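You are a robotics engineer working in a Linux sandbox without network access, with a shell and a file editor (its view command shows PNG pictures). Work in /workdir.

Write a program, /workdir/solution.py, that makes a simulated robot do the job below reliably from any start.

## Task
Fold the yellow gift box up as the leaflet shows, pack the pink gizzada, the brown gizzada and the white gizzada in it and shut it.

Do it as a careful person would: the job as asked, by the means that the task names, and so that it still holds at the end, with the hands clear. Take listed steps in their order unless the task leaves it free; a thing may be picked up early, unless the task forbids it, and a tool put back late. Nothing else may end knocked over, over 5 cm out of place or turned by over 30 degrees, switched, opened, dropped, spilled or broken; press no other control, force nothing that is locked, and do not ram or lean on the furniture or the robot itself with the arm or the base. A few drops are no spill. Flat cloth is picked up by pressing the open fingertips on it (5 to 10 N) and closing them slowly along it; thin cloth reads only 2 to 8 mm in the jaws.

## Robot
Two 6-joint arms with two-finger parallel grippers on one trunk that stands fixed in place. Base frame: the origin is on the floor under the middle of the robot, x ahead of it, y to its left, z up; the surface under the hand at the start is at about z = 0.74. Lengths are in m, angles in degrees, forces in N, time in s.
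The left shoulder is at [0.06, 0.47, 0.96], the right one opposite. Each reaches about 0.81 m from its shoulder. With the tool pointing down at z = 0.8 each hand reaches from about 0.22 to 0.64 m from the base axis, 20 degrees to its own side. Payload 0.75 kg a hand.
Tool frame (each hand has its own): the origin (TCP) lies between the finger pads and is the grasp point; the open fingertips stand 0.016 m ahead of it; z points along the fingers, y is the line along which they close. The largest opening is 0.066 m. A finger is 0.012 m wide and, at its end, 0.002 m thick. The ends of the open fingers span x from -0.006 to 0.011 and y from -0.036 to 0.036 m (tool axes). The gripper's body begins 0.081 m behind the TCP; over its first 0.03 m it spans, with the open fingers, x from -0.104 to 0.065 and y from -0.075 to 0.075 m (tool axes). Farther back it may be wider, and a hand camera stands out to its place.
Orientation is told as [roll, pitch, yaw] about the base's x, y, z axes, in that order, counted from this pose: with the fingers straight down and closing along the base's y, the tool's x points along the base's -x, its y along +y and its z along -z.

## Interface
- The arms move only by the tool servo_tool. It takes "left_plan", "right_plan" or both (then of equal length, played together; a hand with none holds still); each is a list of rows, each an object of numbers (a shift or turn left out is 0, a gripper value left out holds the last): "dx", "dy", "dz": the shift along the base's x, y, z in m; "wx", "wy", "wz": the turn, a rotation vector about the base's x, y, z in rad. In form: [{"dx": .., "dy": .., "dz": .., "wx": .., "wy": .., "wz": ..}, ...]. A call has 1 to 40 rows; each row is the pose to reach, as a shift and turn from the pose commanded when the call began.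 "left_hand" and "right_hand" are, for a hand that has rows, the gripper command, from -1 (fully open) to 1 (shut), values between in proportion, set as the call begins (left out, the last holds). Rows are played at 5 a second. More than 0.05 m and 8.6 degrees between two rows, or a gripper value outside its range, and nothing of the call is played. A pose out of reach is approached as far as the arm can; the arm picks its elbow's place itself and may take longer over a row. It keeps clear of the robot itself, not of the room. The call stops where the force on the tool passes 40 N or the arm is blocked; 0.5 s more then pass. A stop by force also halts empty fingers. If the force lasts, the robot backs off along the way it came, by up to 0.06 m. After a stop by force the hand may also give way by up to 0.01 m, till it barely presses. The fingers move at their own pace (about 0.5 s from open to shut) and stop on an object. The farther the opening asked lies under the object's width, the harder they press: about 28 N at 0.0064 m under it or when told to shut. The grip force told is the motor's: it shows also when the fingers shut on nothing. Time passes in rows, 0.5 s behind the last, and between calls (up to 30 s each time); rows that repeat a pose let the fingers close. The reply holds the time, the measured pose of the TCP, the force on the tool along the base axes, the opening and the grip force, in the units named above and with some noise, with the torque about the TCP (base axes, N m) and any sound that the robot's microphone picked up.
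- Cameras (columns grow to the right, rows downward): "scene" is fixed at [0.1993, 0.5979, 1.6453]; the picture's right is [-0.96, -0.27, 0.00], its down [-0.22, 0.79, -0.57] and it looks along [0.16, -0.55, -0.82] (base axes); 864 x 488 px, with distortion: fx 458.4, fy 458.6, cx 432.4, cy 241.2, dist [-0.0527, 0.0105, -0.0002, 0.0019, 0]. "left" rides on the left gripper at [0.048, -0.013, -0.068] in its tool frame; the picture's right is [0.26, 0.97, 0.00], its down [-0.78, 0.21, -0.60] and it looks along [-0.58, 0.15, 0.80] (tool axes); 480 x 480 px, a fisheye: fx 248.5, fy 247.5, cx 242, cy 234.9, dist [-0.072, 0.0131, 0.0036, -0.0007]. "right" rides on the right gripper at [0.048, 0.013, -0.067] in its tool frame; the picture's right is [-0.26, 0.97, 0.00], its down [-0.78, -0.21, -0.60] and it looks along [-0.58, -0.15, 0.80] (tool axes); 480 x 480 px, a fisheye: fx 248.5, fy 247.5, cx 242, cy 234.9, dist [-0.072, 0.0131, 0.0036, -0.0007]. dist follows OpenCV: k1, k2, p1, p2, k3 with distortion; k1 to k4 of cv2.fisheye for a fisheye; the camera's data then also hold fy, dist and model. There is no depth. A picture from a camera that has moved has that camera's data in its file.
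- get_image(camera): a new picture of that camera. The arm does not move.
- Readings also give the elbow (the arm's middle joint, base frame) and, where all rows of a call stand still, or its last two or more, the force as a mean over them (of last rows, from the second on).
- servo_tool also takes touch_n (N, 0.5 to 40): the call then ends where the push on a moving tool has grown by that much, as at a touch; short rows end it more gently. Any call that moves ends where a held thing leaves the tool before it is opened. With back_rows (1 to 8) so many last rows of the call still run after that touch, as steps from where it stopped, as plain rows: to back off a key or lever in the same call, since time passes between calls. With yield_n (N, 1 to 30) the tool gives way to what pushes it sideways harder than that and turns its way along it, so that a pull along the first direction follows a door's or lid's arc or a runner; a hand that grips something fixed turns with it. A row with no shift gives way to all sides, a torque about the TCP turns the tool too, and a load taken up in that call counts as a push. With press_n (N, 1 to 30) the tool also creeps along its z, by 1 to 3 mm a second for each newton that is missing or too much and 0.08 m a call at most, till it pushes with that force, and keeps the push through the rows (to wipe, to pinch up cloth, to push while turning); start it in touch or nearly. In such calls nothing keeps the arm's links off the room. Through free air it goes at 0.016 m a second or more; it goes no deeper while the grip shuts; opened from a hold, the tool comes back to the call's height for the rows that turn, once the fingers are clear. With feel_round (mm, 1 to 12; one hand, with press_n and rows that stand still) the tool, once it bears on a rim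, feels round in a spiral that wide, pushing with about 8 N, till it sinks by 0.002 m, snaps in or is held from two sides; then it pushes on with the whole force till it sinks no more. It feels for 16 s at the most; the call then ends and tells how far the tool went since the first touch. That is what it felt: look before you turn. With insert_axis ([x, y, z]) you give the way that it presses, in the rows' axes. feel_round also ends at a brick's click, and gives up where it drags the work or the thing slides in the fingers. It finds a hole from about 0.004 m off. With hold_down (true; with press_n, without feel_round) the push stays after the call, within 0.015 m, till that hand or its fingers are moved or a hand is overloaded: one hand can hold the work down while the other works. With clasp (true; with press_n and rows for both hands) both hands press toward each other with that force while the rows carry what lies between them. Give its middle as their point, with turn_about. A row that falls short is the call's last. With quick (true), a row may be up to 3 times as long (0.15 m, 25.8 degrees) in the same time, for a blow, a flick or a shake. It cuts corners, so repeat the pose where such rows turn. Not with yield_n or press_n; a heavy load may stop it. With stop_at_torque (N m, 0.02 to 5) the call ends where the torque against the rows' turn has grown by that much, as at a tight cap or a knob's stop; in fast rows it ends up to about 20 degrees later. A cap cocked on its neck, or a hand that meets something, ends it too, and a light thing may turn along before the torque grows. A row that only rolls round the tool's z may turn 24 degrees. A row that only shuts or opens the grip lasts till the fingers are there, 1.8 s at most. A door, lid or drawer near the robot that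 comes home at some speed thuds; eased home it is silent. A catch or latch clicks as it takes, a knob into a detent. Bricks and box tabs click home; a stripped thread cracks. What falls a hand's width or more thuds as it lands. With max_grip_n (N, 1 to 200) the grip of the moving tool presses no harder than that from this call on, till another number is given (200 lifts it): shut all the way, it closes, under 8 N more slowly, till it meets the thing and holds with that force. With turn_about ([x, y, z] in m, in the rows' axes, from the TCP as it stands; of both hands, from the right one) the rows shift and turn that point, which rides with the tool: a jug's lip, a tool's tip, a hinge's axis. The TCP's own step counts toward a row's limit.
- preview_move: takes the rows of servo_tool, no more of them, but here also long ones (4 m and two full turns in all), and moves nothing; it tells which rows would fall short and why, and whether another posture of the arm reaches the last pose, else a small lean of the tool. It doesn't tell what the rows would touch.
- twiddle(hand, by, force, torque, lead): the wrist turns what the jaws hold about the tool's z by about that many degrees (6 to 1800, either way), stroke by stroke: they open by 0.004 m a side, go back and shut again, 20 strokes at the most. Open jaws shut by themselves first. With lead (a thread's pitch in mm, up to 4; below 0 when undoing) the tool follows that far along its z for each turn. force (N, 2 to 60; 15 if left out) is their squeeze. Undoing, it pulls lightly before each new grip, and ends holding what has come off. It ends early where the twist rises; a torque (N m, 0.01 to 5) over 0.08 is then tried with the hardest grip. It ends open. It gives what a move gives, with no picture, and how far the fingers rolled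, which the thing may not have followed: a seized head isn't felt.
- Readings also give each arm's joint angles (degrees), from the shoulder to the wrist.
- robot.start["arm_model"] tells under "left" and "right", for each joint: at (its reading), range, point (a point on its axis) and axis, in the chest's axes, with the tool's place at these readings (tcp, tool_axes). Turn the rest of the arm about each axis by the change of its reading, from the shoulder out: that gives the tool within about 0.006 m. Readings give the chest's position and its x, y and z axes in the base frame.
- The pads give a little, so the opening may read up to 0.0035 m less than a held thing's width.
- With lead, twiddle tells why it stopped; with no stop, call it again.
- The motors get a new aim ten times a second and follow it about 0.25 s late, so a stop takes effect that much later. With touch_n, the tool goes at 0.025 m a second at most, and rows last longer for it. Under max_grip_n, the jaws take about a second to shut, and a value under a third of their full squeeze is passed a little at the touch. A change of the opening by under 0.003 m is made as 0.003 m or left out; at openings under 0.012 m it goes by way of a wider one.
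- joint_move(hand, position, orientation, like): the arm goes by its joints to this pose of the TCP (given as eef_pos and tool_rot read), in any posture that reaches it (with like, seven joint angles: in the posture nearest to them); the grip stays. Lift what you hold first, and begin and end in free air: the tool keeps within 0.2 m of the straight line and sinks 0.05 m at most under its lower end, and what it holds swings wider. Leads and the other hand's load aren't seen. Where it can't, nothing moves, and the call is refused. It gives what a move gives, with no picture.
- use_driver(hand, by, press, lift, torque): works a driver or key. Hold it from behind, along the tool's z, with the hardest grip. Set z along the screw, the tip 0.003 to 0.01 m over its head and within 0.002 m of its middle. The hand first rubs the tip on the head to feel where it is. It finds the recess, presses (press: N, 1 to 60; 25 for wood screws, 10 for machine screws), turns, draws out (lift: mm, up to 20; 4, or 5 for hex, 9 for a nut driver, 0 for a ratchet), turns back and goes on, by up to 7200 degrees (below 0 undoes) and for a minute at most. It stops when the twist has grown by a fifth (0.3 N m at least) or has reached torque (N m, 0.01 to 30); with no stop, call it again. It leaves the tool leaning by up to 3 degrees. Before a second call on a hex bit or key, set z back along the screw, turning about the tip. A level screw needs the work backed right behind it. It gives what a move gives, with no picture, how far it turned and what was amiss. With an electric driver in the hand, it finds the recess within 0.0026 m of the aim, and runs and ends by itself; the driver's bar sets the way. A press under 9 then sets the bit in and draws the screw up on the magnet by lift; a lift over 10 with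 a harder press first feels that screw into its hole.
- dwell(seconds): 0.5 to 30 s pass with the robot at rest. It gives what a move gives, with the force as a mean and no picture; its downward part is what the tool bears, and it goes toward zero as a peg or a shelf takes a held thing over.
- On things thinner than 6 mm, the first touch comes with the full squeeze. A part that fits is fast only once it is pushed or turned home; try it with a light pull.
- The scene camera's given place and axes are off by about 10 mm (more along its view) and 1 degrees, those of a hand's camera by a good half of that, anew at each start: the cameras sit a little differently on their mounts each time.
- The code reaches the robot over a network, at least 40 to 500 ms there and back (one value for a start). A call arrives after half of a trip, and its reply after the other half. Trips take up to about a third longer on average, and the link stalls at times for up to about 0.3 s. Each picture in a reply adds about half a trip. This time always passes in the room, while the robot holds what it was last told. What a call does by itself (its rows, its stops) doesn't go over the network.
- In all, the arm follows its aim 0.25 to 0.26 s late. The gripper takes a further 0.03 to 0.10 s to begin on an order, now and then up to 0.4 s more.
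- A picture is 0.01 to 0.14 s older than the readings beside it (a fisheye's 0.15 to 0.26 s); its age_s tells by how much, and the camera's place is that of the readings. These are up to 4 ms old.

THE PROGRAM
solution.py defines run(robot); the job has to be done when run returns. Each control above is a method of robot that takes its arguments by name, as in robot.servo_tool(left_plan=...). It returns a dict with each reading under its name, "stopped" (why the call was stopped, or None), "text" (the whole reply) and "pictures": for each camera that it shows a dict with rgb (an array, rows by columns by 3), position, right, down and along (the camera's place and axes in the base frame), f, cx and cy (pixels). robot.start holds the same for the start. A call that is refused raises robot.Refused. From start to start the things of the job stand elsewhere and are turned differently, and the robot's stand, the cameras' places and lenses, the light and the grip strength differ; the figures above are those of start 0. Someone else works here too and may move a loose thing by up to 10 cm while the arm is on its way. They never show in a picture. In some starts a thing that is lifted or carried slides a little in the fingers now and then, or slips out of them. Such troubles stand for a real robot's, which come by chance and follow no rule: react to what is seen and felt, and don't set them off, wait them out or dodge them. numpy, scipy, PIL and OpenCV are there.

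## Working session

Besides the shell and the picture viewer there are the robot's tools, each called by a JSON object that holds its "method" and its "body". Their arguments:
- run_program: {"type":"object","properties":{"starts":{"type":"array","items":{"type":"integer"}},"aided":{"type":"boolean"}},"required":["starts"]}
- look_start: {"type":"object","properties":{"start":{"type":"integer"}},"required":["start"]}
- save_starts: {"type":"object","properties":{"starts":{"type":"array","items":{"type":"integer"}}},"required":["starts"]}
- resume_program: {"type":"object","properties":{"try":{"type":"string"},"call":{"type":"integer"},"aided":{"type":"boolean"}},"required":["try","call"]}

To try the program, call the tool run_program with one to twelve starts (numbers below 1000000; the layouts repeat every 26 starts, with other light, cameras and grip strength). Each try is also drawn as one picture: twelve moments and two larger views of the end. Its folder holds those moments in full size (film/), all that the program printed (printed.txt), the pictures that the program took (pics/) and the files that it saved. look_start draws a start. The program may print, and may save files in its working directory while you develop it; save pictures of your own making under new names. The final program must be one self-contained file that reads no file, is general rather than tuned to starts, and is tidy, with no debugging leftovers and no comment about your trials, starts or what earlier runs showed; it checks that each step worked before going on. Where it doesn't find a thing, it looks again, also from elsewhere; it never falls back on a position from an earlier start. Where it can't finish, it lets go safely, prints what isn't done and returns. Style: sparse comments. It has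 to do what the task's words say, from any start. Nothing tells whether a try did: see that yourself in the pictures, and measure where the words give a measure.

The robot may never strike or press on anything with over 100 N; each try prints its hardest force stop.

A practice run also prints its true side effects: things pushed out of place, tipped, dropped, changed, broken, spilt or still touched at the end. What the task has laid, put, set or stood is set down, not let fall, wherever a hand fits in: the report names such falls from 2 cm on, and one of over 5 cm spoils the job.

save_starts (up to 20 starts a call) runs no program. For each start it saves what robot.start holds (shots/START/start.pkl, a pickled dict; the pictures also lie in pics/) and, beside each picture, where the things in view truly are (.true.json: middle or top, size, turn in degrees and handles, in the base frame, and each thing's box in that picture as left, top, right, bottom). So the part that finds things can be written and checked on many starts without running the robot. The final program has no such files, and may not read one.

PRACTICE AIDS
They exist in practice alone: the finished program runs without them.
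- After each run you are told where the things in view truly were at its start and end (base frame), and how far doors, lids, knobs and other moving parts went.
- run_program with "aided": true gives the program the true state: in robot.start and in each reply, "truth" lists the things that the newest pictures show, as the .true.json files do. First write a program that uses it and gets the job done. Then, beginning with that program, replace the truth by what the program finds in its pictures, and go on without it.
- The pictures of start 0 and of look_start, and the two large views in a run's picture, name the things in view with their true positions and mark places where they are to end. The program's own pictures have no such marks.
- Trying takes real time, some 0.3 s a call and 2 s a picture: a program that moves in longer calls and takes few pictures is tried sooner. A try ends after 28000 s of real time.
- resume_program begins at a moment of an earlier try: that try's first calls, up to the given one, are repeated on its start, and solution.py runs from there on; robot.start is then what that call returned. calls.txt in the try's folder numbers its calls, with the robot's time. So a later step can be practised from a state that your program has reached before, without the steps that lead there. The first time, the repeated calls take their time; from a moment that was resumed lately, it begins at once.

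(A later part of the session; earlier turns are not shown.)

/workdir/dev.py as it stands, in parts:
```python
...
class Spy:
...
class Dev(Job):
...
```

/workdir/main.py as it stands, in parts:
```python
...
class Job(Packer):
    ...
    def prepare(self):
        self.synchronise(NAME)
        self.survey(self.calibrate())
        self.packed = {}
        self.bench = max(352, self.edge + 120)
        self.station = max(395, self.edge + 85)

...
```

```bash
cd /workdir && sed -n 250,340p sight.py && cat main.py
```

```text
CAKE_TOP = 15.5


def grid(low, high, step, height):
    x, y = np.mgrid[low[0]:high[0]:step, low[1]:high[1]:step]
    return np.stack([x, y, np.full(x.shape, TABLE + height)], -1)


def gap(points, others):
    """How far each point is from the nearest of the others, as seen from above."""
    return cKDTree(np.array(others)[:, :2]).query(np.array(points)[..., :2])[0]


def plan_view(view, points, slant):
    """The picture's colours at points of a level plane, and where it shows them no more aslant than slant."""
    pixels, ray = view.project(points), view.camera[0] - points
    return sample(view.rgb, pixels), (sample(255 * view.open, pixels) > 250) & (ray[..., 2] > cos(slant) * norm(ray))


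def yellowness(rgb):
    return rgb @ vec(-1 / 3, 1, -2 / 3) / (rgb[..., 0] + 20)


def find_cakes(views, clutter, low, high, step=2., height=0):
    """The gizzadas' middles by colour: each is a filling with a crust all round it that is yellower, or less blue."""
    points = grid(low, high, step, height + CAKE_TOP)
    total, count, colour = np.zeros((*points.shape[:2], 2)), np.full((*points.shape[:2], 1), 1e-3), np.zeros(points.shape)
    disc = cv2.getStructuringElement(cv2.MORPH_ELLIPSE, (int(20 / step) * 2 + 1,) * 2)
    for view in views:
        rgb, seen = plan_view(view, points, 56)
        tint = cv2.GaussianBlur(np.dstack([yellowness(rgb), -np.log(rgb[..., 2] + 20) / 4]), (0, 0), 1.3 / step)
        at = lambda r, a: cv2.warpAffine(tint, vec((1, 0, r * cos(a) / step), (0, 1, r * sin(a) / step)), seen.shape[::-1])
        rise = np.sort([np.clip(at(21.5, a) - at(14.5, a), -.05, .1) for a in range(0, 360, 24)], axis=0)
        weight = (cv2.erode(seen.astype(np.uint8), disc, borderValue=0) / norm(view.camera[0] - points) ** 2 * 1e5)[..., None]
        total += weight * rise[1:9].mean(0)
        count += weight
        colour += weight * cv2.GaussianBlur(rgb, (0, 0), 6 / step)
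    ring, rgb = cv2.GaussianBlur(total / count, (0, 0), 1.5 / step), colour / count
    ring[gap(points, clutter) < 15] = 0
    (red, green, blue), tint = np.moveaxis(rgb, 2, 0), yellowness(rgb)
    scores = {'pink': ring[..., 0] * (tint < -.12) * (green < .83 * red) * (red > 70),
              'white': .6 * ring[..., 1] * (green > .865 * red) * (blue > .6 * red) * (red > 100),
              'brown': ring[..., 0] * (tint > -.12) * (green < .83 * red) * (red > 70)}
    cakes = {}
    for name, score in scores.items():
        for other in cakes.values():
            score[norm(points[..., :2] - other) < 30] = 0
        at = np.unravel_index(score.argmax(), score.shape)
        distance = norm(points - points[at])
        if score[at] > .02: print('   cake', name, round(score[at], 3), points[at], rgb[at].round(), round(tint[at], 2), 'next', round(score[distance > 30].max(), 3))
        if score[at] > .028:
            peak = np.maximum(score - .7 * score[at], 0) * (distance < 10)
            cakes[name] = np.tensordot(peak, points[..., :2], 2) / peak.sum()
    return cakes


def table_bounds(views):
    """The x of the table's near edge, and the y up to which its wood, or the sheen on that, is seen to either side."""
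    points = grid((120, -560), (600, 560), 4., 0)
    votes = np.zeros((3, *points.shape[:2]))
    for view in views:
        rgb, seen = plan_view(view, points, 55)
        red, green, blue = np.moveaxis(rgb, 2, 0)
        card, sheen = yellowness(rgb) > .14, (blue > 120) & (green < .48 * red + .5 * blue)
        wood = (red > 70) & (green < .8 * red) & ~card
        votes += np.array([np.ones_like(seen), wood, wood | sheen | card]) * seen
    wood, top = (cv2.morphologyEx((v > .4 * votes[0]).astype(np.uint8), cv2.MORPH_OPEN, np.ones((7, 7))) for v in votes[1:])
    x, y = points[wood.sum(1) > 25, 0, 0], points[0, top.sum(0) > 25, 1]
    if not len(x) or not len(y):
        raise Trouble('the table is not to be made out')
    y = max(np.split(y, np.flatnonzero(np.diff(y) > 40) + 1), key=len)
    return x.min(), y.min(), y.max()


def find_leaflet(views, box):
    """Points of the table that the leaflet stands on or hides: yellow drawings off the blank, and the white round them."""
    points = grid((480, -480), (860, 480), 4., 0)
    votes = np.zeros((3, *points.shape[:2]))
    for view in views:
        rgb, seen = plan_view(view, points, 68)
        card = sample(view.evidence, view.project(points)) > .5
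        votes += np.array([np.ones_like(seen), card, (rgb[..., 1] > .84 * rgb[..., 0]) & (rgb[..., 0] > 90)]) * seen
    card, white = votes[1:] > votes[0] / 2
    blank = np.zeros(card.shape, np.uint8)
    cells = (placed(box, RIM, RIM_PANEL) - points[0, 0])[:, 1::-1] / 4
    cv2.fillConvexPoly(blank, cv2.convexHull(cells.astype(np.int32)), 1)
    bare = cv2.dilate(blank, np.ones((5, 5))) == 0
    drawings = cv2.morphologyEx((card & bare).astype(np.uint8), cv2.MORPH_OPEN, np.ones((9, 9)))
    near = cv2.distanceTransform(1 - drawings, cv2.DIST_L2, 3) < 20
    sheet = cv2.morphologyEx((near & bare & (white | card)).astype(np.uint8), cv2.MORPH_OPEN, np.ones((5, 5)))
    return points[::2, ::2][sheet[::2, ::2] > 0][:, :2]
from ops import *

# ---------------------------------------------------------------- shifting the blank and the gizzadas

HUB = vec(0, 35, 0)
PACK_LEAN = -20
PRESS_POINTS = (135, 0, -135, 0), (135, 0, -65, 150), (45, -76, -45, 220), (0, -74, 0, 220)
SLIDING = vec(.1, .1, .35)
FACINGS = 90, 60, 30, 0, 120, -30, 150, -60, -90


def side_of(spot):
    return LEFT if spot[1] > 0 else RIGHT


def hub_place(hub):
    return hub - about(2, hub[2]) @ HUB


class Packer(Folder):
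    def over(self, k, spot, z, facing, lean):
        return BASE.way(k, (-k * spot[1], spot[0], z), facing, 0, lean, corner=False)

    def obstacles(self, name):
        """Points on the box and on the other gizzadas."""
        crust = [(26 * cos(a), 26 * sin(a), 18) for a in range(0, 360, 30)]
        cakes = [vec(*spot, TABLE) + crust for other, spot in self.cakes.items() if other != name]
        return cKDTree(np.concatenate([placed(self.box, RIM, RIM_PANEL), *cakes]))

    def best_facing(self, name, spot, lean):
        """The facing with which a hand comes down on a gizzada's spot most freely, and the room that it has then."""
        k, obstacles = side_of(spot), self.obstacles(name)

        def room(way):
            centres, radii = gripper_balls(way, 66)
            return min(25, self.room(k, way), (obstacles.query(centres)[0] - radii).min() + 5)
        rooms = [min(room(self.over(k, spot, z, facing, lean)) for z in (7, 50)) for facing in FACINGS]
        return FACINGS[np.argmax(rooms)], max(rooms)

    def spy_cake(self, k, name, spot, reach):
        return find_cakes(self.views([k]), self.clutter(), spot - reach, spot + reach, reach / 60).get(name)

    def pick(self, k, name, lean):
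        """Takes a gizzada gently by its crust, after a close look at it."""
        spot = self.cakes.pop(name)
        facing = self.best_facing(name, spot, lean)[0]
        self.travel({k: self.over(k, spot, 42, facing, lean)}, 70, opening=66)
        seen = self.spy_cake(k, name, spot, 60)
        if seen is None or norm(seen - spot) > 15:
            self.move({k: self.over(k, spot, 150, facing, lean)})
            if seen is None:
                seen = self.spy_cake(k, name, spot, 135)
                if seen is None or norm(seen - spot) > 30:
                    self.bare_spots.append(spot)
            if seen is not None:
                self.cakes[name] = seen
            raise Trouble(f'the {name} gizzada is no longer where it was')
        self.bare_spots = []
        self.move({k: [self.over(k, seen, z, facing, lean) for z in (28, 7)]}, speed=50, rest=1)
        self.note('round')
        self.jaws([k], 36, grip=2.5, rest=7)
        self.note('gripped')
        self.move({k: self.over(k, seen, 30, facing, lean)}, speed=50)
        self.note('lifted')
        self.feel_cake(k)

    def feel_cake(self, k):
        arm = self.arm[k]
        if arm.width > 55 or arm.width < 39 and arm.squeeze < 1.5:
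            raise Trouble(f'the {NAME[k]} hand has not got the gizzada')

    def set_down(self, k, way, opening):
        self.move({k: way}, speed=30, rest=1, firm=[k])
        self.note('down')
        self.feel_cake(k)
        self.jaws([k], opening, grip=200)
        self.raise_hands([k], 34)
        self.note('set')

    def in_the_way(self, spots):
        """Whether the blank will slide, or a hand will work, at these spots."""
        boxes = [changed(self.box, hub_place(hub) - self.box.place) for hub in self.route(180)]
        swept = np.concatenate([placed(box, RIM, RIM_PANEL)[::3] for box in boxes])
        return (gap(spots, swept) < 45) | (abs(spots[..., 1]) < 305)

    def awkward(self, name):
        return self.best_facing(name, self.cakes[name], PACK_LEAN)[1] < 6

    def set_aside(self, name):
        k = side_of(self.cakes[name])
        lean = max((PACK_LEAN, -30, -40), key=lambda lean: min(self.best_facing(name, self.cakes[name], lean)[1], 15))
        spots = grid((self.edge + 55, self.right + 45), (620, self.left - 45), 10, 0).reshape(-1, 3)[:, :2]
        others = [(0, 0)] + [spot for other, spot in self.cakes.items() if other != name]
        spots = spots[(k * spots[:, 1] < -320) & ~self.in_the_way(spots) & (gap(spots, others) > 90) & (gap(spots, self.leaflet) > 90)]
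        cost = norm((spots - (450, -345 * k)) * (1, 2)) + 3 * np.maximum(165 - gap(spots, others), 0)
        for spot in spots[np.argsort(cost)]:
            facing, room = self.best_facing(name, spot, lean)
            if min(room, self.best_facing(name, spot, PACK_LEAN)[1]) > 15:
                break
        else:
            raise Trouble(f'there is no room to set the {name} gizzada aside')
        self.pick(k, name, lean)
        self.travel({k: self.over(k, spot, 30, facing, lean)}, 30)
        self.set_down(k, self.over(k, spot, 6, facing, lean), 66)
        self.cakes[name] = spot

    def route(self, most):
        """Places of the flat blank's hub on its way to the bench: to where it can turn freely, round by so much at most, and on."""
        goal, turn = vec(self.bench + HUB[1], 0), wrap(-90 - self.box.yaw)
        pivot = max((goal - (back, 0) for back in range(0, 31, 5)), key=lambda p: min(gap(p, self.leaflet), 230))
        yaw = self.box.yaw + np.clip(turn, -most, most)
        end = goal if abs(turn) <= most else pivot
        keys = [(*self.box.world(HUB)[:2], self.box.yaw), (*pivot, self.box.yaw), (*pivot, yaw), (*end, yaw)]
        if abs(turn) < 20:
            del keys[1:3]
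        return np.concatenate([keys[:1]] + [np.linspace(a, b, 2 + int(norm(vec(*b) - a) / 8))[1:] for a, b in zip(keys, keys[1:])])

    def drag_ways(self, k, track, facing, z=CARD, press=0):
        headings = np.gradient(track, axis=0)
        forces = press * (.45 * headings / (norm(headings)[:, None] + 1) - (0, 0, 1))
        return [BASE.way(k, (-k * p[1], p[0], z), facing, 0, 35, force=(-k * f[1], f[0], f[2])) for p, f in zip(track, forces)]

    def drag_plans(self, most):
        """For each pair of points to press on: its merit, the blank's last place, and each hand's track and facing."""
        hubs = self.route(most)
        turn = hubs[-1, 2] - hubs[0, 2]
        leads = hubs + (hubs - hubs[0]) * SLIDING - (0, 0, SLIDING[2] * turn / 2)
        for pair in [vec((s * a, b, 0), (s * c, d, 0))[::order] for a, b, c, d in PRESS_POINTS for s in (-1, 1) for order in (-1, 1)]:
            tracks = {k: np.array([Frame(*lead).world(point - HUB) for lead in leads]) for k, point in zip((LEFT, RIGHT), pair)}
            apart, room, hands = (tracks[LEFT] - tracks[RIGHT])[:, 1].min(), 15, {}
            if apart > 100:
                for k, track in tracks.items():
                    rooms = {facing: min(15, *(self.room(k, way, 0) for way in self.drag_ways(k, track, facing)))
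                             for facing in (0, -15, 15, -30, 30, -45, -60)}
                    room = min(room, max(rooms.values()), track[:, 0].min() - self.edge - 20)
                    hands[k] = track, max(rooms, key=rooms.get)
                yield room + apart / 100 + abs(turn) / 6, hub_place(hubs[-1]), hands

    def drag(self):
        """Slides and turns the flat blank with a fingertip of each hand pressed on it, far apart."""
        _, place, hands = max((plan for most in (42, 28, 14) for plan in self.drag_plans(most)), key=lambda plan: plan[0])
        self.travel({k: self.drag_ways(k, *hands[k], 25)[0] for k in NAME}, 70, opening=0)
        ways = {k: self.drag_ways(k, *hands[k], press=7) for k in NAME}
        self.move({k: [Way(*w[0][:2]), Way(*w[0][:2], vec(0, 0, -5))] for k, w in ways.items()}, speed=40)
        self.note('on')
        self.move(ways, speed=45, rest=2)
        self.box.place = place
        self.note('dragged')
        self.raise_hands(NAME, 40)

    def on_bench(self):
        return norm(self.box.place[:2] - (self.bench, 0)) < 12 and abs(wrap(self.box.yaw + 90)) < 4

    def inside(self, k, x, z, y=3):
        return self.box.way(k, (k * x, y, z), 90, 0, PACK_LEAN, corner=False)

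    def passage(self, k, x):
        """Ways from beside the box, over its wall, to above its inside."""
        return [self.inside(k, k * 180, 72, -25), self.inside(k, x, 72, -15), self.inside(k, x, 66)]

    def slot(self):
        """Where along the box the next gizzada is to go, and where fingers can go down to make room there."""
        taken = sorted(self.packed.values())
        if not taken:
            return -44, -44
        if len(taken) == 2 and taken[1] - taken[0] > 66:
            return 0, np.mean(taken)
        side = -1 if np.mean(taken) > 0 else 1
        return 44 * side, side * max(44, max(side * x for x in taken) + 38)

    def spread(self, slot, entry):
        """Parts the gizzadas in the box with the backs of the fingers."""
        k = LEFT
        self.travel({k: self.inside(k, k * 200, 72, -30)}, 0, opening=0)
        self.move({k: self.passage(k, entry) + [self.inside(k, entry, 36)]})
        self.move({k: [self.inside(k, entry, 11), self.inside(k, slot, 11)]}, speed=40, firm=[k])
        for width in (24, 34, 44, 52):
            self.jaws([k], width, rest=1)
        self.note('spread')
        self.jaws([k], 40)
        self.move({k: self.passage(k, slot)[::-1]})

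    def pack(self, name, slot):
        k = side_of(self.cakes[name])
        self.pick(k, name, PACK_LEAN)
        self.travel({k: self.inside(k, k * 200, 40, -30)}, 30)
        self.move({k: self.passage(k, slot)})
        self.move({k: self.inside(k, slot, 26)}, speed=50, firm=[k])
        self.set_down(k, self.inside(k, slot, CARD + 6), 57)
        self.move({k: self.passage(k, slot)[::-1]})

    def count_cakes(self, views):
        """Notes the gizzadas that lie in the open box."""
        middle = self.box.place[:2]
        found = find_cakes(views, self.leaflet, middle - 105, middle + 105, 1.5, CARD)
        places = {name: self.box.local(vec(*spot, 0)) for name, spot in found.items() if name not in self.cakes}
        self.packed = {name: p[0] for name, p in places.items() if abs(p[0]) < 90 and abs(p[1]) < 40}


# ---------------------------------------------------------------- the job

class Job(Packer):
    task = 'find the things on the table'

    def prepare(self):
        self.synchronise(NAME)
        self.survey(self.calibrate())
        self.packed = {}
        self.bench = max(352, self.edge + 120)
        self.station = max(395, self.edge + 85)

    def next_fold(self):
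        angle = self.box.angle
        if not self.latched:
            if angle['F'] < 8:
                for name in CAKES:
                    if name not in self.cakes:
                        return f'find the {name} gizzada', (), self.seek, name
                    if self.in_the_way(self.cakes[name]) or self.awkward(name):
                        return f'set the {name} gizzada aside', (), self.set_aside, name
                if not self.on_bench():
                    return 'square the blank up', (), self.drag
                return 'lift the front wall', ['F'], self.lift_front
            if angle['F'] < 72:
                return 'fold the front wall', ('F', 'lfe', 'rfe'), self.fold_front
            if angle['B'] < 72:
                return 'fold the back wall', ('B', 'L', 'rw', 'lbe', 'rbe'), self.fold_back
        for k in (RIGHT, LEFT):
            if k not in self.latched and not all(map(self.turned_in, parts(k, 'fe', 'be'))):
                return f'fold the {NAME[k]} ears in', parts(k, 'fe', 'be'), self.fold_ears, k
        for k in (LEFT, RIGHT):
            strip = parts(k, *'oti')
            if angle[strip[0]] < 60:
                self.latched.discard(k)
            if k in self.latched:
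                continue
            if angle[strip[0]] < 25:
                return f'raise the {NAME[k]} side', strip, self.raise_side, k
            if angle[strip[0]] < 68:
                return f'roll the {NAME[k]} side in', strip, self.roll_side, k
            return f'press the {NAME[k]} side home', strip, self.reseat_side, k

    def next_packing(self):
        if self.holder or norm(self.box.place[:2] - (self.station, 20)) > 30 and self.box.angle['T'] < 30:
            return 'stand the box in the middle', (), self.centre
        for name in CAKES:
            if name not in self.packed:
                slot, entry = self.slot()
                if name not in self.cakes:
                    return f'find the {name} gizzada', (), self.seek, name
                if self.awkward(name):
                    return f'set the {name} gizzada aside', (), self.set_aside, name
                if any(abs(x - slot) < 54 for x in self.packed.values()):
                    return f'make room for the {name} gizzada', (), self.spread, slot, entry
                return f'pack the {name} gizzada', (), self.pack, name, slot

    def next_closing(self):
        angle = self.box.angle
        if angle['L'] < 25:
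            if angle['T'] < 68:
                return 'fold the tuck flap', 'LT', self.fold_tuck, RIGHT
            for k in NAME:
                if not self.turned_in(*parts(k, 'w')):
                    return f'fold the {NAME[k]} wing', parts(k, 'w'), self.fold_wing, k
        if angle['L'] < 37:
            return 'bend the lid', 'LT', self.bend_lid, LEFT
        if angle['L'] < 82:
            return 'shut the lid', 'LT', self.shut, RIGHT

    def centre(self):
        self.clamp(LEFT, self.station, 20)
        self.unclamp()

    def let_go(self):
        """Opens the hands, draws them back along their fingers and lifts them clear."""
        self.holder = None
        for k, arm in self.arm.items():
            now = arm.pose()
            if now.p[2] < TABLE + 195:
                back = now.p - 55 * now.R[:, 2]
                aside = vec(back[0], -k * max(-k * back[1], 170 - k * self.box.place[1]), TABLE + 205)
                with suppress(Trouble):
                    self.move({k: now}, opening=np.clip(arm.width + 14, 28, 66), grip=200, rest=3)
                for p in (back, vec(*back[:2], max(back[2], TABLE + 90)), aside):
                    with suppress(Trouble):
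                        self.move({k: Way(p, now.R)}, speed=60)

    def attempt(self, hinges, action, *arguments):
        try:
            action(*arguments)
        except Trouble as trouble:
            print(f'While trying to {self.task}: {trouble}.')
            self.let_go()
        views = self.look(*hinges)
        if len(self.latched) == 2 and not self.holder and self.box.angle['T'] < 30 and self.box.angle['L'] < 25:
            self.count_cakes(views)

    def work(self):
        attempts = Counter()
        while step := self.next_fold() or self.next_packing() or self.next_closing():
            self.task = step[0]
            attempts[self.task] += 1
            if attempts[self.task] > (15 if step[2] == self.drag else 6):
                raise Trouble('several attempts have failed')
            self.attempt(*step[1:])


def run(robot):
    job = Job(robot)
    try:
        job.prepare()
        job.work()
        print('The box is folded, packed and shut.')
    except Trouble as trouble:
        job.let_go()
        print(f'Not done: could not {job.task} ({trouble}), so the box is not folded, packed and shut.')
```

View /workdir/runs/097_start87/pics/000_scene.png

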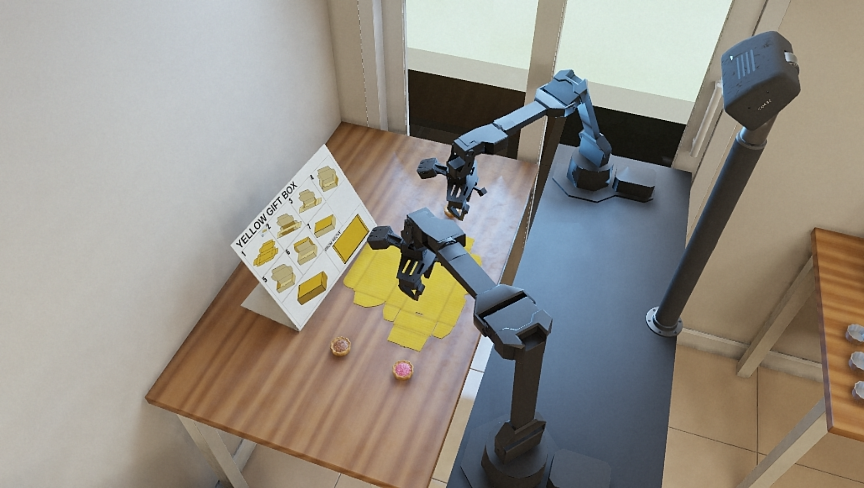

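```bash
cd /workdir && cat eyes.py && ls runs/097_start87/pics/*.png | tail -32 | xargs -n1 basename | tr '\n' ' ' && cat mont.py && cat dev.py | head -80
```

```text
from sight import *

# ---------------------------------------------------------------- looking

BASE = Frame(0, 0, -90)
# facing, tilt, lean and the camera's distance
GAZES = ((0, 0, 15, 330), (0, 0, 50, 290), (-45, 0, 35, 290), (-90, 0, 10, 300), (-90, -30, 10, 280), (-135, -25, -15, 280),
         (0, 30, 25, 280), (0, -25, 25, 280), (45, 10, 20, 290), (90, 20, -10, 300), (90, 45, 0, 260), (90, 15, -35, 280),
         (0, 0, 62, 250), (0, 0, 25, 220))
# the fingertips' place to the side and ahead, facing and lean
GLANCES = (330, 470, 90, -25), (300, 330, 0, -10), (200, 520, 90, -35), (420, 400, 45, -15), (300, 400, -90, -10), (150, 330, 0, 10)
LOOKOUTS = ((145, 20, 205), 26), ((125, -15, 230), 15), ((175, 20, 205), 38)


class Eyes(Rig):
    def __init__(self, robot):
        super().__init__(robot)
        self.box, self.cakes, self.bare_spots = Box(), {}, []
        self.leaflet = np.linspace((590, -500), (590, 500), 100)

    def note(self, tag=''):
        pass

    def view(self, k):
        return View(self.robot.get_image(camera=NAME[k])['pictures'][NAME[k]], self.arm, k)

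    def views(self, hands):
        self.move({k: self.arm[k].target() for k in hands})
        return [self.view(k) for k in hands]

    def room(self, k, way, width=66):
        """How far a hand would be from the robot's stand, the leaflet and its joints' stops (a degree counts as 2 mm)."""
        centres, radii = gripper_balls(way, width)
        x, z = centres[:, 0], centres[:, 2]
        free = np.minimum(np.maximum(x - 195, z - 890), gap(centres, self.leaflet) + .3 * (z - TABLE)) - radii
        return min(free.min(), 2 * self.arm[k].margin(way))

    def gaze(self, k, target, facing, tilt, lean, distance):
        """A way from which the hand's camera sees target, drawn in toward the shoulder where it must be."""
        R = BASE.way(k, ZERO, facing, tilt, lean).R
        off = np.interp(R[2, 2], (-.85, -.5), (12, -3))
        p = target - R @ (distance * vec(-sin(off), 0, cos(off)) + MOUNT * (1, k, 1))
        ways = (Way(p + (x, -k * y, 0), R) for x, y in sorted(np.mgrid[-90:91:30, 0:151:30].reshape(2, -1).T, key=norm))
        return next((way for way in ways if self.room(k, way) > 18), None)

    def stand_by(self, hands):
        self.travel({k: BASE.way(k, (370, 400, 210), 0, 0, 10) for k in hands}, 150, opening=66)

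    def find_box(self):
        for side, ahead in ((150, 400), (220, 330), (150, 470)):
            self.travel({k: BASE.way(k, (side, ahead, 270), 0, 0, 22) for k in NAME}, 270, opening=66)
            views = self.views(NAME)
            box = search(views, self.box)
            if agreement(views, box) > .73:
                self.box = box
                return
        raise Trouble('the box is not to be found')

    def calibrate(self):
        """Finds the errors of both arms from many sightings of the flat blank; gives the pictures."""
        for _ in range(3):
            self.find_box()
            views, sightings = [], []
            for k in NAME:
                self.stand_by([-k])
                for way in filter(None, [self.gaze(k, self.box.world(vec(0, 40, 0)), *gaze) for gaze in GAZES]):
                    self.travel({k: way}, 0)
                    views += self.views([k])
                    sightings += filter(None, [sight(views[-1], self.box)])
                self.stand_by([k])
            if min(sum(s.k == k for s in sightings) for k in NAME) < 9:
                continue
            self.box.place, misfits = fit_arms(self.arm, sightings, self.box.place)
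            print('   misfits', misfits.round(1), [a.errors.round(1) for a in self.arm.values()])
            if (misfits > 5).sum() <= 2:
                for view in views:
                    view.camera = self.arm[view.k].camera(view.q, self.arm[view.k].errors)
                return views
        raise Trouble('the pictures of the blank do not agree')

    def glance(self, side, ahead, facing, lean):
        self.travel({k: BASE.way(k, (side, ahead, 230), facing, 0, lean) for k in NAME}, 230, opening=66)
        return self.views(NAME)

    def survey(self, views):
        """Finds the table's edges, the leaflet and the gizzadas."""
        leaflet = find_leaflet(views, self.box)
        if len(leaflet) > 50:
            self.leaflet = leaflet
        glances = [view for glance in GLANCES[:2] for view in self.glance(*glance)]
        self.edge, self.right, self.left = table_bounds(views + glances)
        self.cakes = find_cakes(views + glances, self.clutter(), (self.edge + 18, self.right), (780, self.left))
        print('   table', self.edge, self.right, self.left, 'leaflet', self.leaflet.min(0), self.leaflet.max(0))
        for name in CAKES:
            if name not in self.cakes:
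                self.seek(name)

    def clutter(self):
        return np.vstack([self.leaflet, placed(self.box, RIM, RIM_PANEL)[:, :2], *self.bare_spots])

    def seek(self, name):
        """Looks from one place after another till the gizzada is seen twice on the same spot."""
        spots = []
        for glance in GLANCES:
            spot = find_cakes(self.glance(*glance), self.clutter(), (self.edge + 18, self.right), (780, self.left)).get(name)
            if spot is not None:
                if spots and gap(spot, spots) < 15:
                    self.cakes[name] = spot
                    return
                spots.append(spot)
        if not spots:
            raise Trouble(f'the {name} gizzada is not to be found')
        self.cakes[name] = spots[0]

    def fits(self, hands, hinges, fast):
        """Fits of the box to new pictures that take less and less for granted, each with its merit."""
        hinges = [name for name in hinges if name not in fast]
        for p, lean in LOOKOUTS:
            self.travel({k: Frame(*self.box.place[:2], -90).way(k, p, 0, 0, lean) for k in hands}, 0, opening=66)
            self.synchronise(hands)
            views = self.views(hands)
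            for free, moved, doubt in ((hinges, False, 0), (hinges, True, .005), (HINGES, False, .015)):
                box = locate(views, search(views, self.box) if moved else self.box, free, fast)
                print('   agreement', round(agreement(views, box), 3))
                yield agreement(views, box) - doubt, box, views

    def observe(self, hands, hinges, fast):
        """Brings the box's place and angles up to date; gives the pictures."""
        fits = []
        for fit in self.fits(hands, hinges, fast):
            fits.append(fit)
            if fit[0] > .965:
                break
        merit, box, views = max(fits, key=lambda fit: fit[0])
        if merit < .92:
            raise Trouble('the box does not look as it should')
        self.box = box
        self.note('looked')
        return views
057_left.png 060_left.png 066_right.png 070_right.png 073_right.png 077_right.png 080_right.png 084_right.png 088_right.png 091_right.png 095_right.png 098_right.png 103_right.png 108_right.png 112_right.png 115_right.png 120_left.png 121_right.png 124_left.png 125_right.png 129_left.png 130_right.png 133_left.png 134_right.png 138_left.png 139_right.png 142_left.png 143_right.png 147_left.png 148_right.png 151_left.png 152_right.png import cv2,numpy as np,glob,sys
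# mont.py run pattern[,pattern] [cols] [width] [crop x0,y0,x1,y1]
d=glob.glob(f'runs/{sys.argv[1]}*')[0]
f=[]
for p in sys.argv[2].split(','): f+=sorted(glob.glob(f'{d}/pics/*{p}*.png')) if not p.startswith('f') else sorted(glob.glob(f'{d}/film/{p[1:]}*.png'))
cols=int(sys.argv[3]) if len(sys.argv)>3 else 3
W=int(sys.argv[4]) if len(sys.argv)>4 else 500
ims=[]
for x in f:
    i=cv2.imread(x)
    if len(sys.argv)>5 and i.shape[1]>480:
        a=list(map(int,sys.argv[5].split(',')));i=i[a[1]:a[3],a[0]:a[2]]
    i=cv2.resize(i,(W,int(W*i.shape[0]/i.shape[1])),interpolation=cv2.INTER_CUBIC if W>i.shape[1] else cv2.INTER_AREA)
    cv2.putText(i,x.split('/')[-1][:-4],(5,18),0,.55,(0,255,0),2);ims.append(i)
rows=[]
for k in range(0,len(ims),cols):
    r=ims[k:k+cols];h=max(i.shape[0] for i in r);o=np.zeros((h,W*cols,3),np.uint8)
    for j,i in enumerate(r): o[:i.shape[0],j*W:(j+1)*W]=i
    rows.append(o)
cv2.imwrite('m.png',np.vstack(rows))
import pickle,traceback,sys
from main import *
from scipy.optimize import least_squares
np.set_printoptions(precision=1,suppress=True,linewidth=200)
SHORT={'front wall':'F','back wall':'B','lid':'L','tuck flap':'T'}
for s in ('left','right'):
    for a,b in (('front ear','fe'),('back ear','be'),('outer wall','o'),('wall top','t'),('inner wall','i'),('lid wing','w')): SHORT[s+' '+a]=s[0]+b
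class Spy:
    forces=False
    def __init__(s,robot,n=0): s.r=robot;s.n=n;s.start=robot.start;s.truth=robot.start.get('truth');s.Refused=robot.Refused;s.pics=[]
    def __getattr__(s,name):
        def f(**kw):
            r=getattr(s.r,name)(**kw);s.n+=1;s.truth=r.get('truth',s.truth)
            extra=[l for l in r['text'].split('\n') if not l.startswith(('t:','left_','right_','chest','left joints','right joints','stop'))]
            if Spy.forces and name!='get_image': print('  F',s.n,r['left_force'],r['right_force'],r['left_ft_torque'],r['right_ft_torque'],r['left_width'],r['right_width'])
            if name!='get_image' and (extra or r['stopped']): print('  !!',r['stopped'],str(extra)[:300])
            return r
        return f
REF={'F':((0,-75.5),(0,-51.6)),'B':((0,75.6),(0,51.6)),'L':((0,149.5),(0,99.6)),'T':((0,219.9),(0,199.1))}
for s_,k_ in (('l',-1),('r',1)):
    for n_,c_,p_ in (('fe',(127,-74.1),(105,-76.2)),('be',(127,74.1),(105,76.2)),('w',(114,150.6),(97,148)),('o',(132.5,0),(108.2,0)),('t',(159.8,0),(156.3,0)),('i',(186.3,0),(163.2,0))):
        REF[s_+n_]=((k_*c_[0],c_[1]),(k_*p_[0],p_[1]))
def true_state(t):
    t=t['things'] if isinstance(t,dict) else t
    T={x['name']:x for x in t};b=T['yellow gift box']
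    S={SHORT[n[16:]]:x for n,x in T.items() if 'now' in x};A={n:x['now'] for n,x in S.items()}
    miss=set()
    for n in S:
        while (n:=PANELS[n][0])!='floor':
            if n not in A: miss.add(n)
    miss=sorted(miss)
    def f(x):
        F=folded({**dict.fromkeys(HINGES,0),**A,**dict(zip(miss,x[6:]))});R=about(2,x[2])@exp_rot([x[4],x[5],0]);o=vec(x[0],x[1],740+x[3])
        r=[R@(0,0,1.5)+o-1000*vec(*b['centre']),[x[2]-b['yaw']],.3*x[4:6]/(1+10*b['tilt'])*5,x[6:]*.001]
        for n,v in S.items():
            for key,p in zip(('centre','pivot'),REF[n]): r.append(R@(F[n][0]@vec(*p,1.5)+F[n][1])+o-1000*vec(*v[key]))
        return np.concatenate(r)
    x=least_squares(f,np.r_[1000*vec(*b['centre'][:2]),b['yaw'],0,0,0,np.full(len(miss),45.)]).x
    A.update(zip(miss,x[6:]))
    return x[:3],A,b['tilt'],{n.split()[0]:vec(*x['centre'])*1000 for n,x in T.items() if n.endswith('gizzada')}
def fmt(A): return ' '.join(f'{n}={A[n]:.0f}' for n in sorted(A) if abs(A[n])>.5 or abs(OLD.get(n,0))>1)
CAL22={LEFT:np.r_[.42,.72,-.65,-1.31,3.47,-1.52,11.36,1.67,2.73+1,np.zeros(6)],RIGHT:np.r_[-1.79,.03,0,5.33,-2.35,.62,-8.16,-4.31,.7+1,np.zeros(6)]}
SEEN={};OLD={}
class Dev(Job):
    verbose=True;last=''
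    def note(s,tag=''):
        o=f'{s.robot.n} {tag}'
        if s.verbose:
          for k,a in s.arm.items():
            sig=(tuple(a.goal),round(a.width/3),tag in('gripped','lifted','down'))
            if SEEN.get(k)==sig: continue
            SEEN[k]=sig
            p=s.box.local(a.pose().p);e=p-s.box.local(a.target().p)
            o+=f' | {NAME[k][0]} {p.round().astype(int)} e{e.round().astype(int)} w{a.width:.1f} g{s.reply[NAME[k]+"_finger_force"]:.1f}'
        if s.robot.truth:
            x,A,tilt,G=true_state(s.robot.truth)
            for n,g in G.items():
                if norm(g-OLD.get(n,g+9))>.7: o+=f' | {n} {s.box.local(g)}'
                OLD[n]=g
            d=s.box.local(np.r_[x[:2],TABLE])[:2]
            o+=f' | box d{d} {wrap(x[2]-s.box.yaw):.1f} {"tilt %s "%tilt if tilt else ""}{fmt({n:v for n,v in A.items() if abs(v-OLD.get(n,0))>1.2 or not tag})}';OLD.update({n:v for n,v in A.items() if abs(v-OLD.get(n,0))>1.2})
        print(o,flush=True)
    def play(s,rows,options):
        import geo
        c={}
        if s.verbose:
          n=max(map(len,rows.values()));W=s._ways[:] if 0 else None
          for i in sorted(set(list(range(0,n,1 if s.free else 2))+[n-1])):
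            h={}
            for k,a in s.arm.items():
                w=a.width if NAME[k]+'_hand' not in options else 33*(1-options[NAME[k]+'_hand'])
                h[k]=(s._aimed[k][min(i,len(s._aimed[k])-1)] if k in rows and s._aimed[k] else a.target(),w)
            for key,v in geo.clear(s.box,h,leaf=s.leaflet[:,0].min()+20-s.box.place[0]).items(): c[key]=min(v,c.get(key,1e9))
          c={k:v for k,v in c.items() if s.free and v<4 and not k.endswith('floor') or not ('.f' in k.split('/')[0] and '.' not in k.split('/')[1] and k.split('/')[1] not in('table','leaflet'))}
          t=geo.worst(c,s.margin)
          if t and t!=Dev.last: print('   ~',s.robot.n+1,t)
          Dev.last=t
        for k in rows: del s._aimed[k][:len(rows[k])]
        s.send(rows,options)
    def send(s,rows,options): Job.play(s,rows,options)
```

```bash
cd /workdir && python3 mont.py 097_start87 121_right,125_right,130_right,134_right,139_right,143_right,148_right,152_right 4 380; sed -n 1,123p sight.py
```

```text
from blank import *

# ---------------------------------------------------------------- pictures


def along_outline(corners, step):
    """Points along a closed outline, with the direction in which it runs there."""
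    points, directions = [], []
    for a, b in zip(corners, np.roll(corners, -1, 0)):
        n = max(round(norm(b - a) / step), 1)
        points += [a + (b - a) * (i + .5) / n for i in range(n)]
        directions += [(b - a) / norm(b - a)] * n
    return np.array(points), np.array(directions)


OUTLINES = [along_outline(np.array([(x, y, CARD / 2) for x, y in panel[4]]), 4) for panel in PANELS.values()]
RIM, RIM_DIRECTION = map(np.concatenate, zip(*OUTLINES))
RIM_PANEL = np.repeat(range(len(PANELS)), [len(points) for points, _ in OUTLINES])
RIM_SPLITS = np.flatnonzero(np.diff(RIM_PANEL)) + 1
FINGER = vec((-8, -2, 2), (8, -2, 2), (8, 4, 2), (-17, -2, -100), (16, 13, -28), (32, 27, -56), (32, 29, -75), (22, 29, -100))


def gripper_balls(way, width):
    """Centres and radii of balls that cover a gripper."""
    balls = [(0, s * (width / 2 + y), z, r) for s in (-1, 1) for y, z, r in ((3, -10, 10), (8, -30, 17), (13, -55, 27), (15, -80, 27))]
    balls += [(-5, y, -107, 29) for y in (-55, -20, 20, 55)] + [(44, y, -97, 21) for y in (-12, 12)]
    balls += [(-84, 0, -128, 35), (-50, 0, -135, 25), (0, 0, -140, 40), (0, 0, -180, 45), (0, 0, -220, 45)]
    balls = np.array(balls, float)
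    return balls[:, :3] @ way.R.T + way.p, balls[:, 3]


def sample(image, pixels):
    flat = pixels.reshape(-1, pixels.shape[-2], 2).astype(np.float32)
    return cv2.remap(image, flat, None, cv2.INTER_LINEAR).reshape(pixels.shape[:-1] + image.shape[2:])


def shifted(camera, by):
    return camera[0] + by[:3], exp_rot(by[3:]) @ camera[1]


class View:
    """A picture of a hand's camera. Its evidence is 1 on card, -1 on the background and 0 where the robot may hide either."""

    def __init__(self, picture, arms, k):
        self.k, self.q, self.picture = k, arms[k].q, picture
        self.camera = arms[k].camera(self.q, arms[k].errors)
        self.rgb = cv2.GaussianBlur(picture['rgb'].astype(np.float32), (0, 0), .7)
        red, green, blue = np.moveaxis(self.rgb, 2, 0)
        self.yellow = green - (red + 2 * blue) / 3
        pale = (self.yellow > .09 * red) & (green > .9 * red) & (red > 1.2 * blue)
        card = (self.yellow > .17 * red + 1) & (red > 1.4 * blue) & (red > 55) | pale & (self.yellow > .13 * red) & (red < 250)
        self.open = self.unhidden(arms)
        self.evidence = np.where(card, 1, -1. * ((red > 95) & (red > .85 * blue) & ~pale)).astype(np.float32) * self.open

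    def unhidden(self, arms):
        mask = np.zeros(self.yellow.shape, np.uint8)
        cv2.circle(mask, (round(self.picture['cx']), round(self.picture['cy'])), 245, 1, -1)
        cv2.rectangle(mask, (0, 0), (mask.shape[1] - 1, mask.shape[0] - 1), 0, 3)
        p, R = arms[self.k].pose()[:2]
        for side in (-1, 1):
            corners = (FINGER + (0, arms[self.k].width / 2, 0)) * (1, side, 1) @ R.T + p
            points = np.linspace(corners[:, None], corners[None], 5).reshape(-1, 3)
            cv2.fillConvexPoly(mask, cv2.convexHull(self.project(points).astype(np.int32)), 0)
        return mask

    def project(self, points, camera=None):
        p, R = camera or self.camera
        x, y, z = np.moveaxis((points - p) @ R, -1, 0)
        r, lens = np.hypot(x, y) + 1e-9, self.picture
        t = np.minimum(np.arctan2(r, z), 1.5)
        scale = t * np.polyval([*lens['dist'][::-1], 1], t * t) / r
        return np.stack([x * scale * lens['f'] + lens['cx'], y * scale * lens['fy'] + lens['cy']], -1)

    def rim(self, box):
        """The outlines of the panels' faces that are turned to the camera, on the flat blank."""
        eye = box.local(self.camera[0])
        faces = [np.sign((eye - t) @ R[:, 2] - CARD / 2) for R, t in folded(box.angle).values()]
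        return RIM + np.outer(np.array(faces)[RIM_PANEL], (0, 0, CARD / 2))

    def silhouette(self, pixels):
        mask = np.zeros(self.yellow.shape, np.uint8)
        for outline in np.split(np.round(pixels * 8).astype(np.int32), RIM_SPLITS):
            cv2.fillPoly(mask, [outline], 1, shift=3)
        return mask

    def cover(self, box):
        return self.silhouette(self.project(placed(box, RIM, RIM_PANEL)))

    def score(self, box):
        return cv2.sumElems(self.evidence * self.cover(box))[0]

    def edges(self, box, reach, camera=None):
        """Pairs points on the box's silhouette with the edges of card that lie within reach (pixels) of them."""
        rim = self.rim(box)
        pixels = self.project(placed(box, rim, RIM_PANEL), camera)
        run = self.project(placed(box, rim + RIM_DIRECTION, RIM_PANEL), camera) - pixels
        normal = run[:, ::-1] * (1, -1) / (norm(run)[:, None] + 1e-9)
        mask = cv2.morphologyEx(self.silhouette(pixels), cv2.MORPH_CLOSE, np.ones((3, 3))).astype(np.float32)
        sides = sample(mask, pixels[:, None] + normal[:, None] * vec(-4, -2, 2, 4)[:, None])
        outward = sides @ vec(.5, .5, -.5, -.5)
        index = np.flatnonzero((abs(outward) > .85) & (norm(run) > .15))
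        pixels, normal = pixels[index], normal[index] * np.sign(outward[index])[:, None]
        if not len(index):
            return Edges(rim[index], index, pixels, normal)
        steps = np.arange(-reach - 4, reach + 4.1, .5)
        line = pixels[:, None] + normal[:, None] * steps[:, None]
        yellow, evidence = sample(self.yellow, line), sample(self.evidence, line)
        at = np.arange(8, len(steps) - 8)
        drop = lambda i: np.take_along_axis(yellow, i - 2, 1) - np.take_along_axis(yellow, i + 2, 1)
        strength = drop(at[None]) * (evidence[:, at - 4] > .6) * (evidence[:, at + 8] < -.6)
        best = at[strength.argmax(1)][:, None]
        before, peak, after = (drop(best + i)[:, 0] for i in (-1, 0, 1))
        found = (strength.max(1) > 8) & (peak >= np.maximum(before, after))
        offset = steps[best[:, 0]] + .25 * (after - before) / (2 * peak - before - after + 1e-6)
        return Edges(rim[index][found], RIM_PANEL[index][found], (pixels + normal * offset[:, None])[found], normal[found])

    def misfit(self, box, edges, camera=None):
        return ((self.project(placed(box, edges.points, edges.panel), camera) - edges.pixels) * edges.normal).sum(1)


Edges = namedtuple('Edges', 'points panel pixels normal')
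```

View /workdir/m.png

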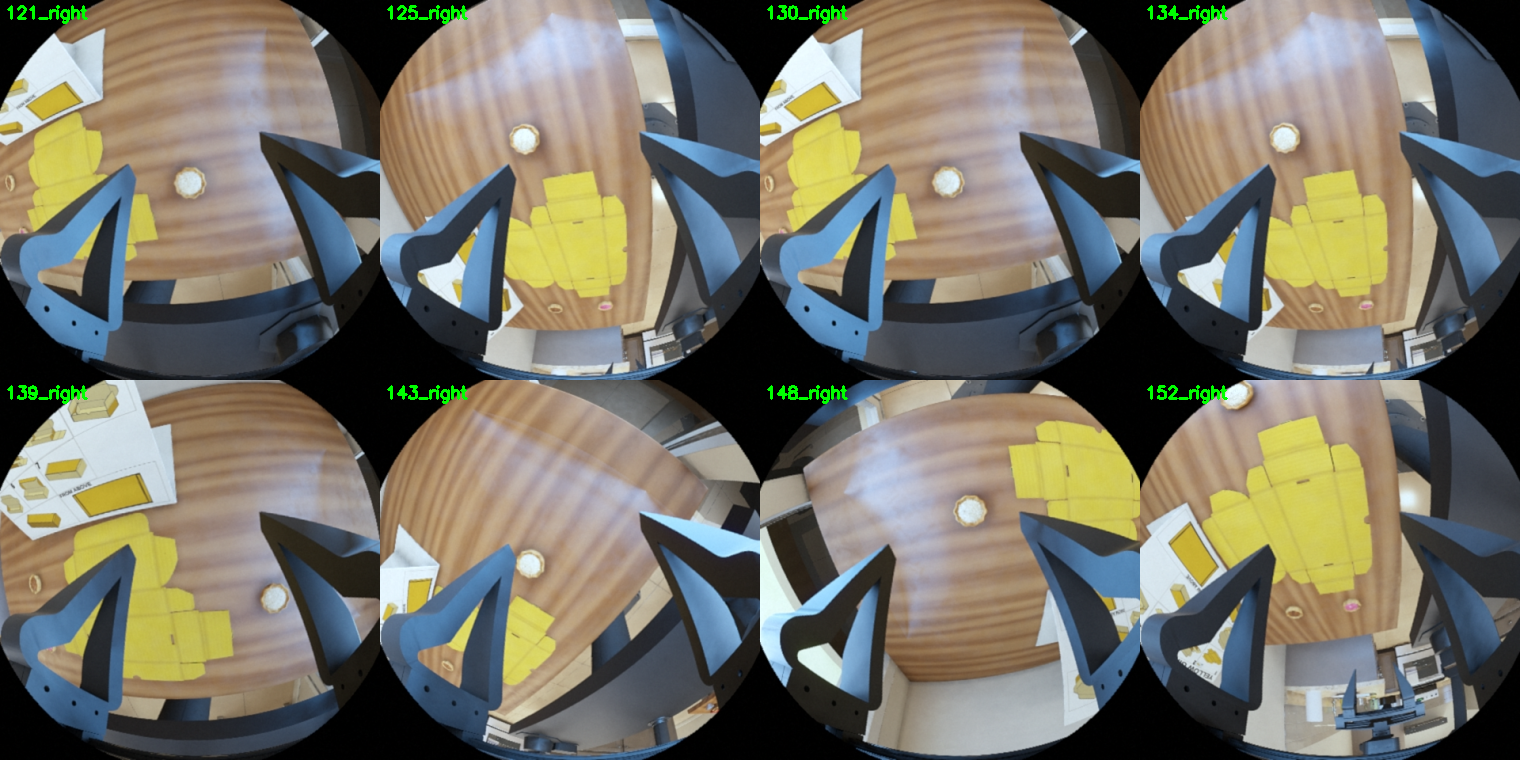

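```bash
cd /workdir && sed -n 80,200p dev.py && cat devsol.py && cat build.py && cat runs/097_start87/pics/121_right.json && head -c 600 runs/097_start87/calls.txt
```

```text
    def send(s,rows,options): Job.play(s,rows,options)
    margin=8;free=False
    def travel(s,*a,**kw):
        s.free=True
        try: super().travel(*a,**kw)
        finally: del s.free
    def move(s,*a,**kw):
        s._aimed={k:[] for k in NAME}
        for k,arm in s.arm.items(): arm.aim=(lambda k,arm:lambda w:(s._aimed[k].append(w),Arm.aim(arm,w))[1])(k,arm)
        try: super().move(*a,**kw)
        except Slipped: raise
        except Trouble:
            for k,p in a[0].items():
                for w in (p if isinstance(p,list) else [p]): print('    q',NAME[k],s.arm[k].solve(w).round())
            raise
        finally:
            for arm in s.arm.values(): del arm.aim
    def observe(s,hands,hinges,fast):
        views=super().observe(hands,hinges,fast)
        if s.robot.truth:
            x,A,tilt,G=true_state(s.robot.truth)
            print('   seen',s.box.place,' '.join(f'{n}={s.box.angle[n]:.0f}/{A.get(n,np.nan):.0f}' for n in HINGES if n in hinges or abs(A.get(n,np.nan)-s.box.angle[n])>3))
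        return views
    def shot(s,c='scene'): return s.robot.get_image(camera=c)
    def view(s,k):
        v=super().view(k)
        pickle.dump(dict(k=k,n=s.robot.n,picture=v.picture,arms=s.arm,box=s.box,truth=s.robot.truth),open(f'view{s.robot.n:03d}.pkl','wb'))
        return v
class Truthy(Dev):
    def track(s,*a,**kw):
        x,A,_,G=true_state(s.robot.truth);s.box.place=x;s.box.angle.update(A);s.cakes=G
def drive(robot,stages,resume=None,cls=Truthy):
    if robot is None: return dry(stages,resume)
    spy=Spy(robot,resume[1] if resume else 0);job=cls.__new__(cls) if resume else cls(spy);job.robot=spy;hist={}
    try:
        if resume:
            hist=pickle.load(open(f'/workdir/runs/{resume[0]}/hist.pkl','rb'));hist={n:v for n,v in hist.items() if n<=resume[1]}
            job.__dict__.update(pickle.loads(hist[resume[1]]))
        else:
            pass
            if cls is Truthy:
                for k in NAME: job.arm[k].errors=CAL22[k]
                job.track()
        for st in stages:
            eval(st,dict(globals(),j=job)) if isinstance(st,str) else st(job)
            hist[spy.n]=pickle.dumps({k:v for k,v in job.__dict__.items() if k!='robot'})
            print('== done',st if isinstance(st,str) else st.__name__,'call',spy.n,'t',job.reply['t'])
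    except Exception:
        print(traceback.format_exc()[-700:])
        try: job.note('exc')
        except Exception: pass
    finally: pickle.dump(hist,open('hist.pkl','wb'));print('\n'*3+' '*3000)
def tips(j,k):
    a=j.arm[k];p,R=a.pose()[:2]
    return [min((j.box.local(p+R@vec(x,s*k*a.width/2,0)) for x in(-6,6)),key=lambda v:v[2]) for s in(-1,1)]
class FakeRobot:
    n=0;truth=None
class Dry(Dev):
    def view(s,k): pass
    def observe(s,hands,hinges,fast): s.travel({k: Frame(*s.box.place[:2],-90).way(k,LOOKOUTS[0][0],0,0,LOOKOUTS[0][1]) for k in hands},0,opening=66)
    def spy_cake(s,k,name,spot,r): return spot
    def track(s,*a,**kw): pass
    def note(s,tag=''): pass
    def wait(s,t): pass
    def feel(s,*a): pass
    def count_cakes(s,v): s.packed={n:x for n,x in zip(CAKES,(-59,59,0)) if n not in s.cakes}
    def seat_side(s,k): s.clicked=True;super().seat_side(k)
    def shot(s,c=0): pass
    def send(s,rows,options):
        s.robot.n+=1
        for k in rows:
            a=s.arm[k];a.q=a.goal;a.command=rows[k][-1]
            if NAME[k]+'_hand' in options: a.width=33*(1-options[NAME[k]+'_hand']);a.squeeze=3
def dry(stages,resume):
    if resume:
        job=Dry.__new__(Dry);job.robot=FakeRobot();job.robot.n=resume[1]
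        job.__dict__.update(pickle.loads(pickle.load(open(f'/workdir/runs/{resume[0]}/hist.pkl','rb'))[resume[1]]))
    else:
        r=FakeRobot();r.start=pickle.load(open('/workdir/shots/22/start.pkl','rb'));job=Dry(r)
    for st in stages:
        eval(st,dict(globals(),j=job)) if isinstance(st,str) else st(job)
        print('== dry',st if isinstance(st,str) else st.__name__,job.robot.n)
    return job
def need(ok): assert ok

def whole(robot,resume=None,pre=(),stop=None):
    spy=Spy(robot,resume[1] if resume else 0);job=Dev.__new__(Dev) if resume else Dev(spy);job.robot=spy;hist={}
    def save(tag):
        hist[spy.n]=pickle.dumps({k:v for k,v in job.__dict__.items() if k not in('robot','attempt')})
        print('==',tag,'call',spy.n,'t',job.reply['t'],flush=True)
    def attempt(*a):
        save(job.task)
        if stop and stop in job.task: raise SystemExit
        Job.attempt(job,*a)
    try:
        if resume:
            hist=pickle.load(open(f'/workdir/runs/{resume[0]}/hist.pkl','rb'));hist={n:v for n,v in hist.items() if n<=resume[1]}
            job.__dict__.update(pickle.loads(hist[resume[1]]))
            job.__dict__.setdefault('clicked',False);job.__dict__.setdefault('bare_spots',[]);job.__dict__.setdefault('creased',{n for n in HINGES if n[-1] in 'ew' and job.box.angle[n]>80})
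        else: job.prepare();job.note()
        for st in pre: eval(st,dict(globals(),j=job))
        job.attempt=attempt
        job.work();save('SUCCESS');job.note()
    except SystemExit: pass
    except Exception:
        print('== FAILED',traceback.format_exc()[-500:])
        try: job.note('exc')
        except Exception: pass
    finally: pickle.dump(hist,open('hist.pkl','wb'));print('\n'*3+' '*3000)
import sys; sys.path.insert(0,'/workdir')
from dev import *
def run(robot):
    if robot is None:
        return dry(['j.__dict__.update(packed={},bench=352,station=395,edge=190,left=450,right=-500,cakes=dict(pink=vec(450,335),brown=vec(360,345),white=vec(450,-345)),leaflet=np.linspace((620,-200),(620,200),40)),setattr(j.box,"place",vec(352,0,-90)),j.stand_by(NAME),j.look()','setattr(j,"attempt",lambda *a:(print(j.task),Job.attempt(j,*a))),j.work(),j.spread(0,5),j.reseat_side(LEFT)'],None)
    whole(robot)
import re,sys
out=[]
for f in 'core blank sight eyes ops main'.split():
    s=open(f+'.py').read()
    s=re.sub(r'^from \w+ import \*\n+','',s,flags=re.M)
    s=re.sub(r"    def note\(self, tag=''\):\n        pass\n\n",'',s)
    s=re.sub(r'^ *self\.note\(.*\)\n','',s,flags=re.M)
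    s=re.sub(r"^.*print\(f?'   .*\n",'',s,flags=re.M)
    out.append(s.strip('\n'))
s='\n\n\n'.join(out)+'\n'
head='"""Folds the gift box up, packs the three gizzadas in it and shuts it."""\n'
open(sys.argv[1] if len(sys.argv)>1 else 'solution.py','w').write(head+s)
{"position": [0.4803, -0.3381, 1.0673], "right": [-0.2546, -0.9525, -0.167], "down": [-0.9543, 0.2196, 0.2025], "along": [-0.1562, 0.2109, -0.965], "f": 248.5, "cx": 242.0, "cy": 234.9, "fy": 247.5, "dist": [-0.072, 0.0131, 0.0036, -0.0007], "model": "fisheye", "age_s": 0.187}1 0.8 s joint_move
2 1.7 s joint_move
3 5.3 s servo_tool
4 6.1 s servo_tool
5 6.3 s get_image
6 6.5 s get_image
7 9.7 s servo_tool
8 10.9 s servo_tool
9 11.7 s servo_tool
10 11.9 s get_image
11 13.8 s servo_tool
12 14.6 s servo_tool
13 14.7 s get_image
14 17.3 s servo_tool
15 18.1 s servo_tool
16 18.2 s get_image
17 20.8 s servo_tool
18 21.6 s servo_tool
19 21.8 s get_image
20 23.5 s servo_tool
21 24.4 s servo_tool
22 24.6 s get_image
23 26.7 s servo_tool
24 27.5 s servo_tool
25 27.6 s get_image
26 32.7 s servo_tool
27 33.5 s servo_tool
28 33.6 s get_image
29 36.4 s servo_tool
30 37.2 s servo_
```

```bash
cd /workdir && cp solution.py banked097.py && mkdir -p bank097 && cp core.py blank.py sight.py eyes.py ops.py main.py bank097/ && cat > solution.py <<'E'
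import sys; sys.path.insert(0,'/workdir')
from dev import *
def run(robot):
    spy=Spy(robot,0);job=Dev(spy);job.verbose=False
    try: job.prepare()
    except Trouble as t: print('TROUBLE',t)
    pickle.dump({spy.n:pickle.dumps({k:v for k,v in job.__dict__.items() if k!='robot'})},open('hist.pkl','wb'))
E
```

```text
(no output)
```

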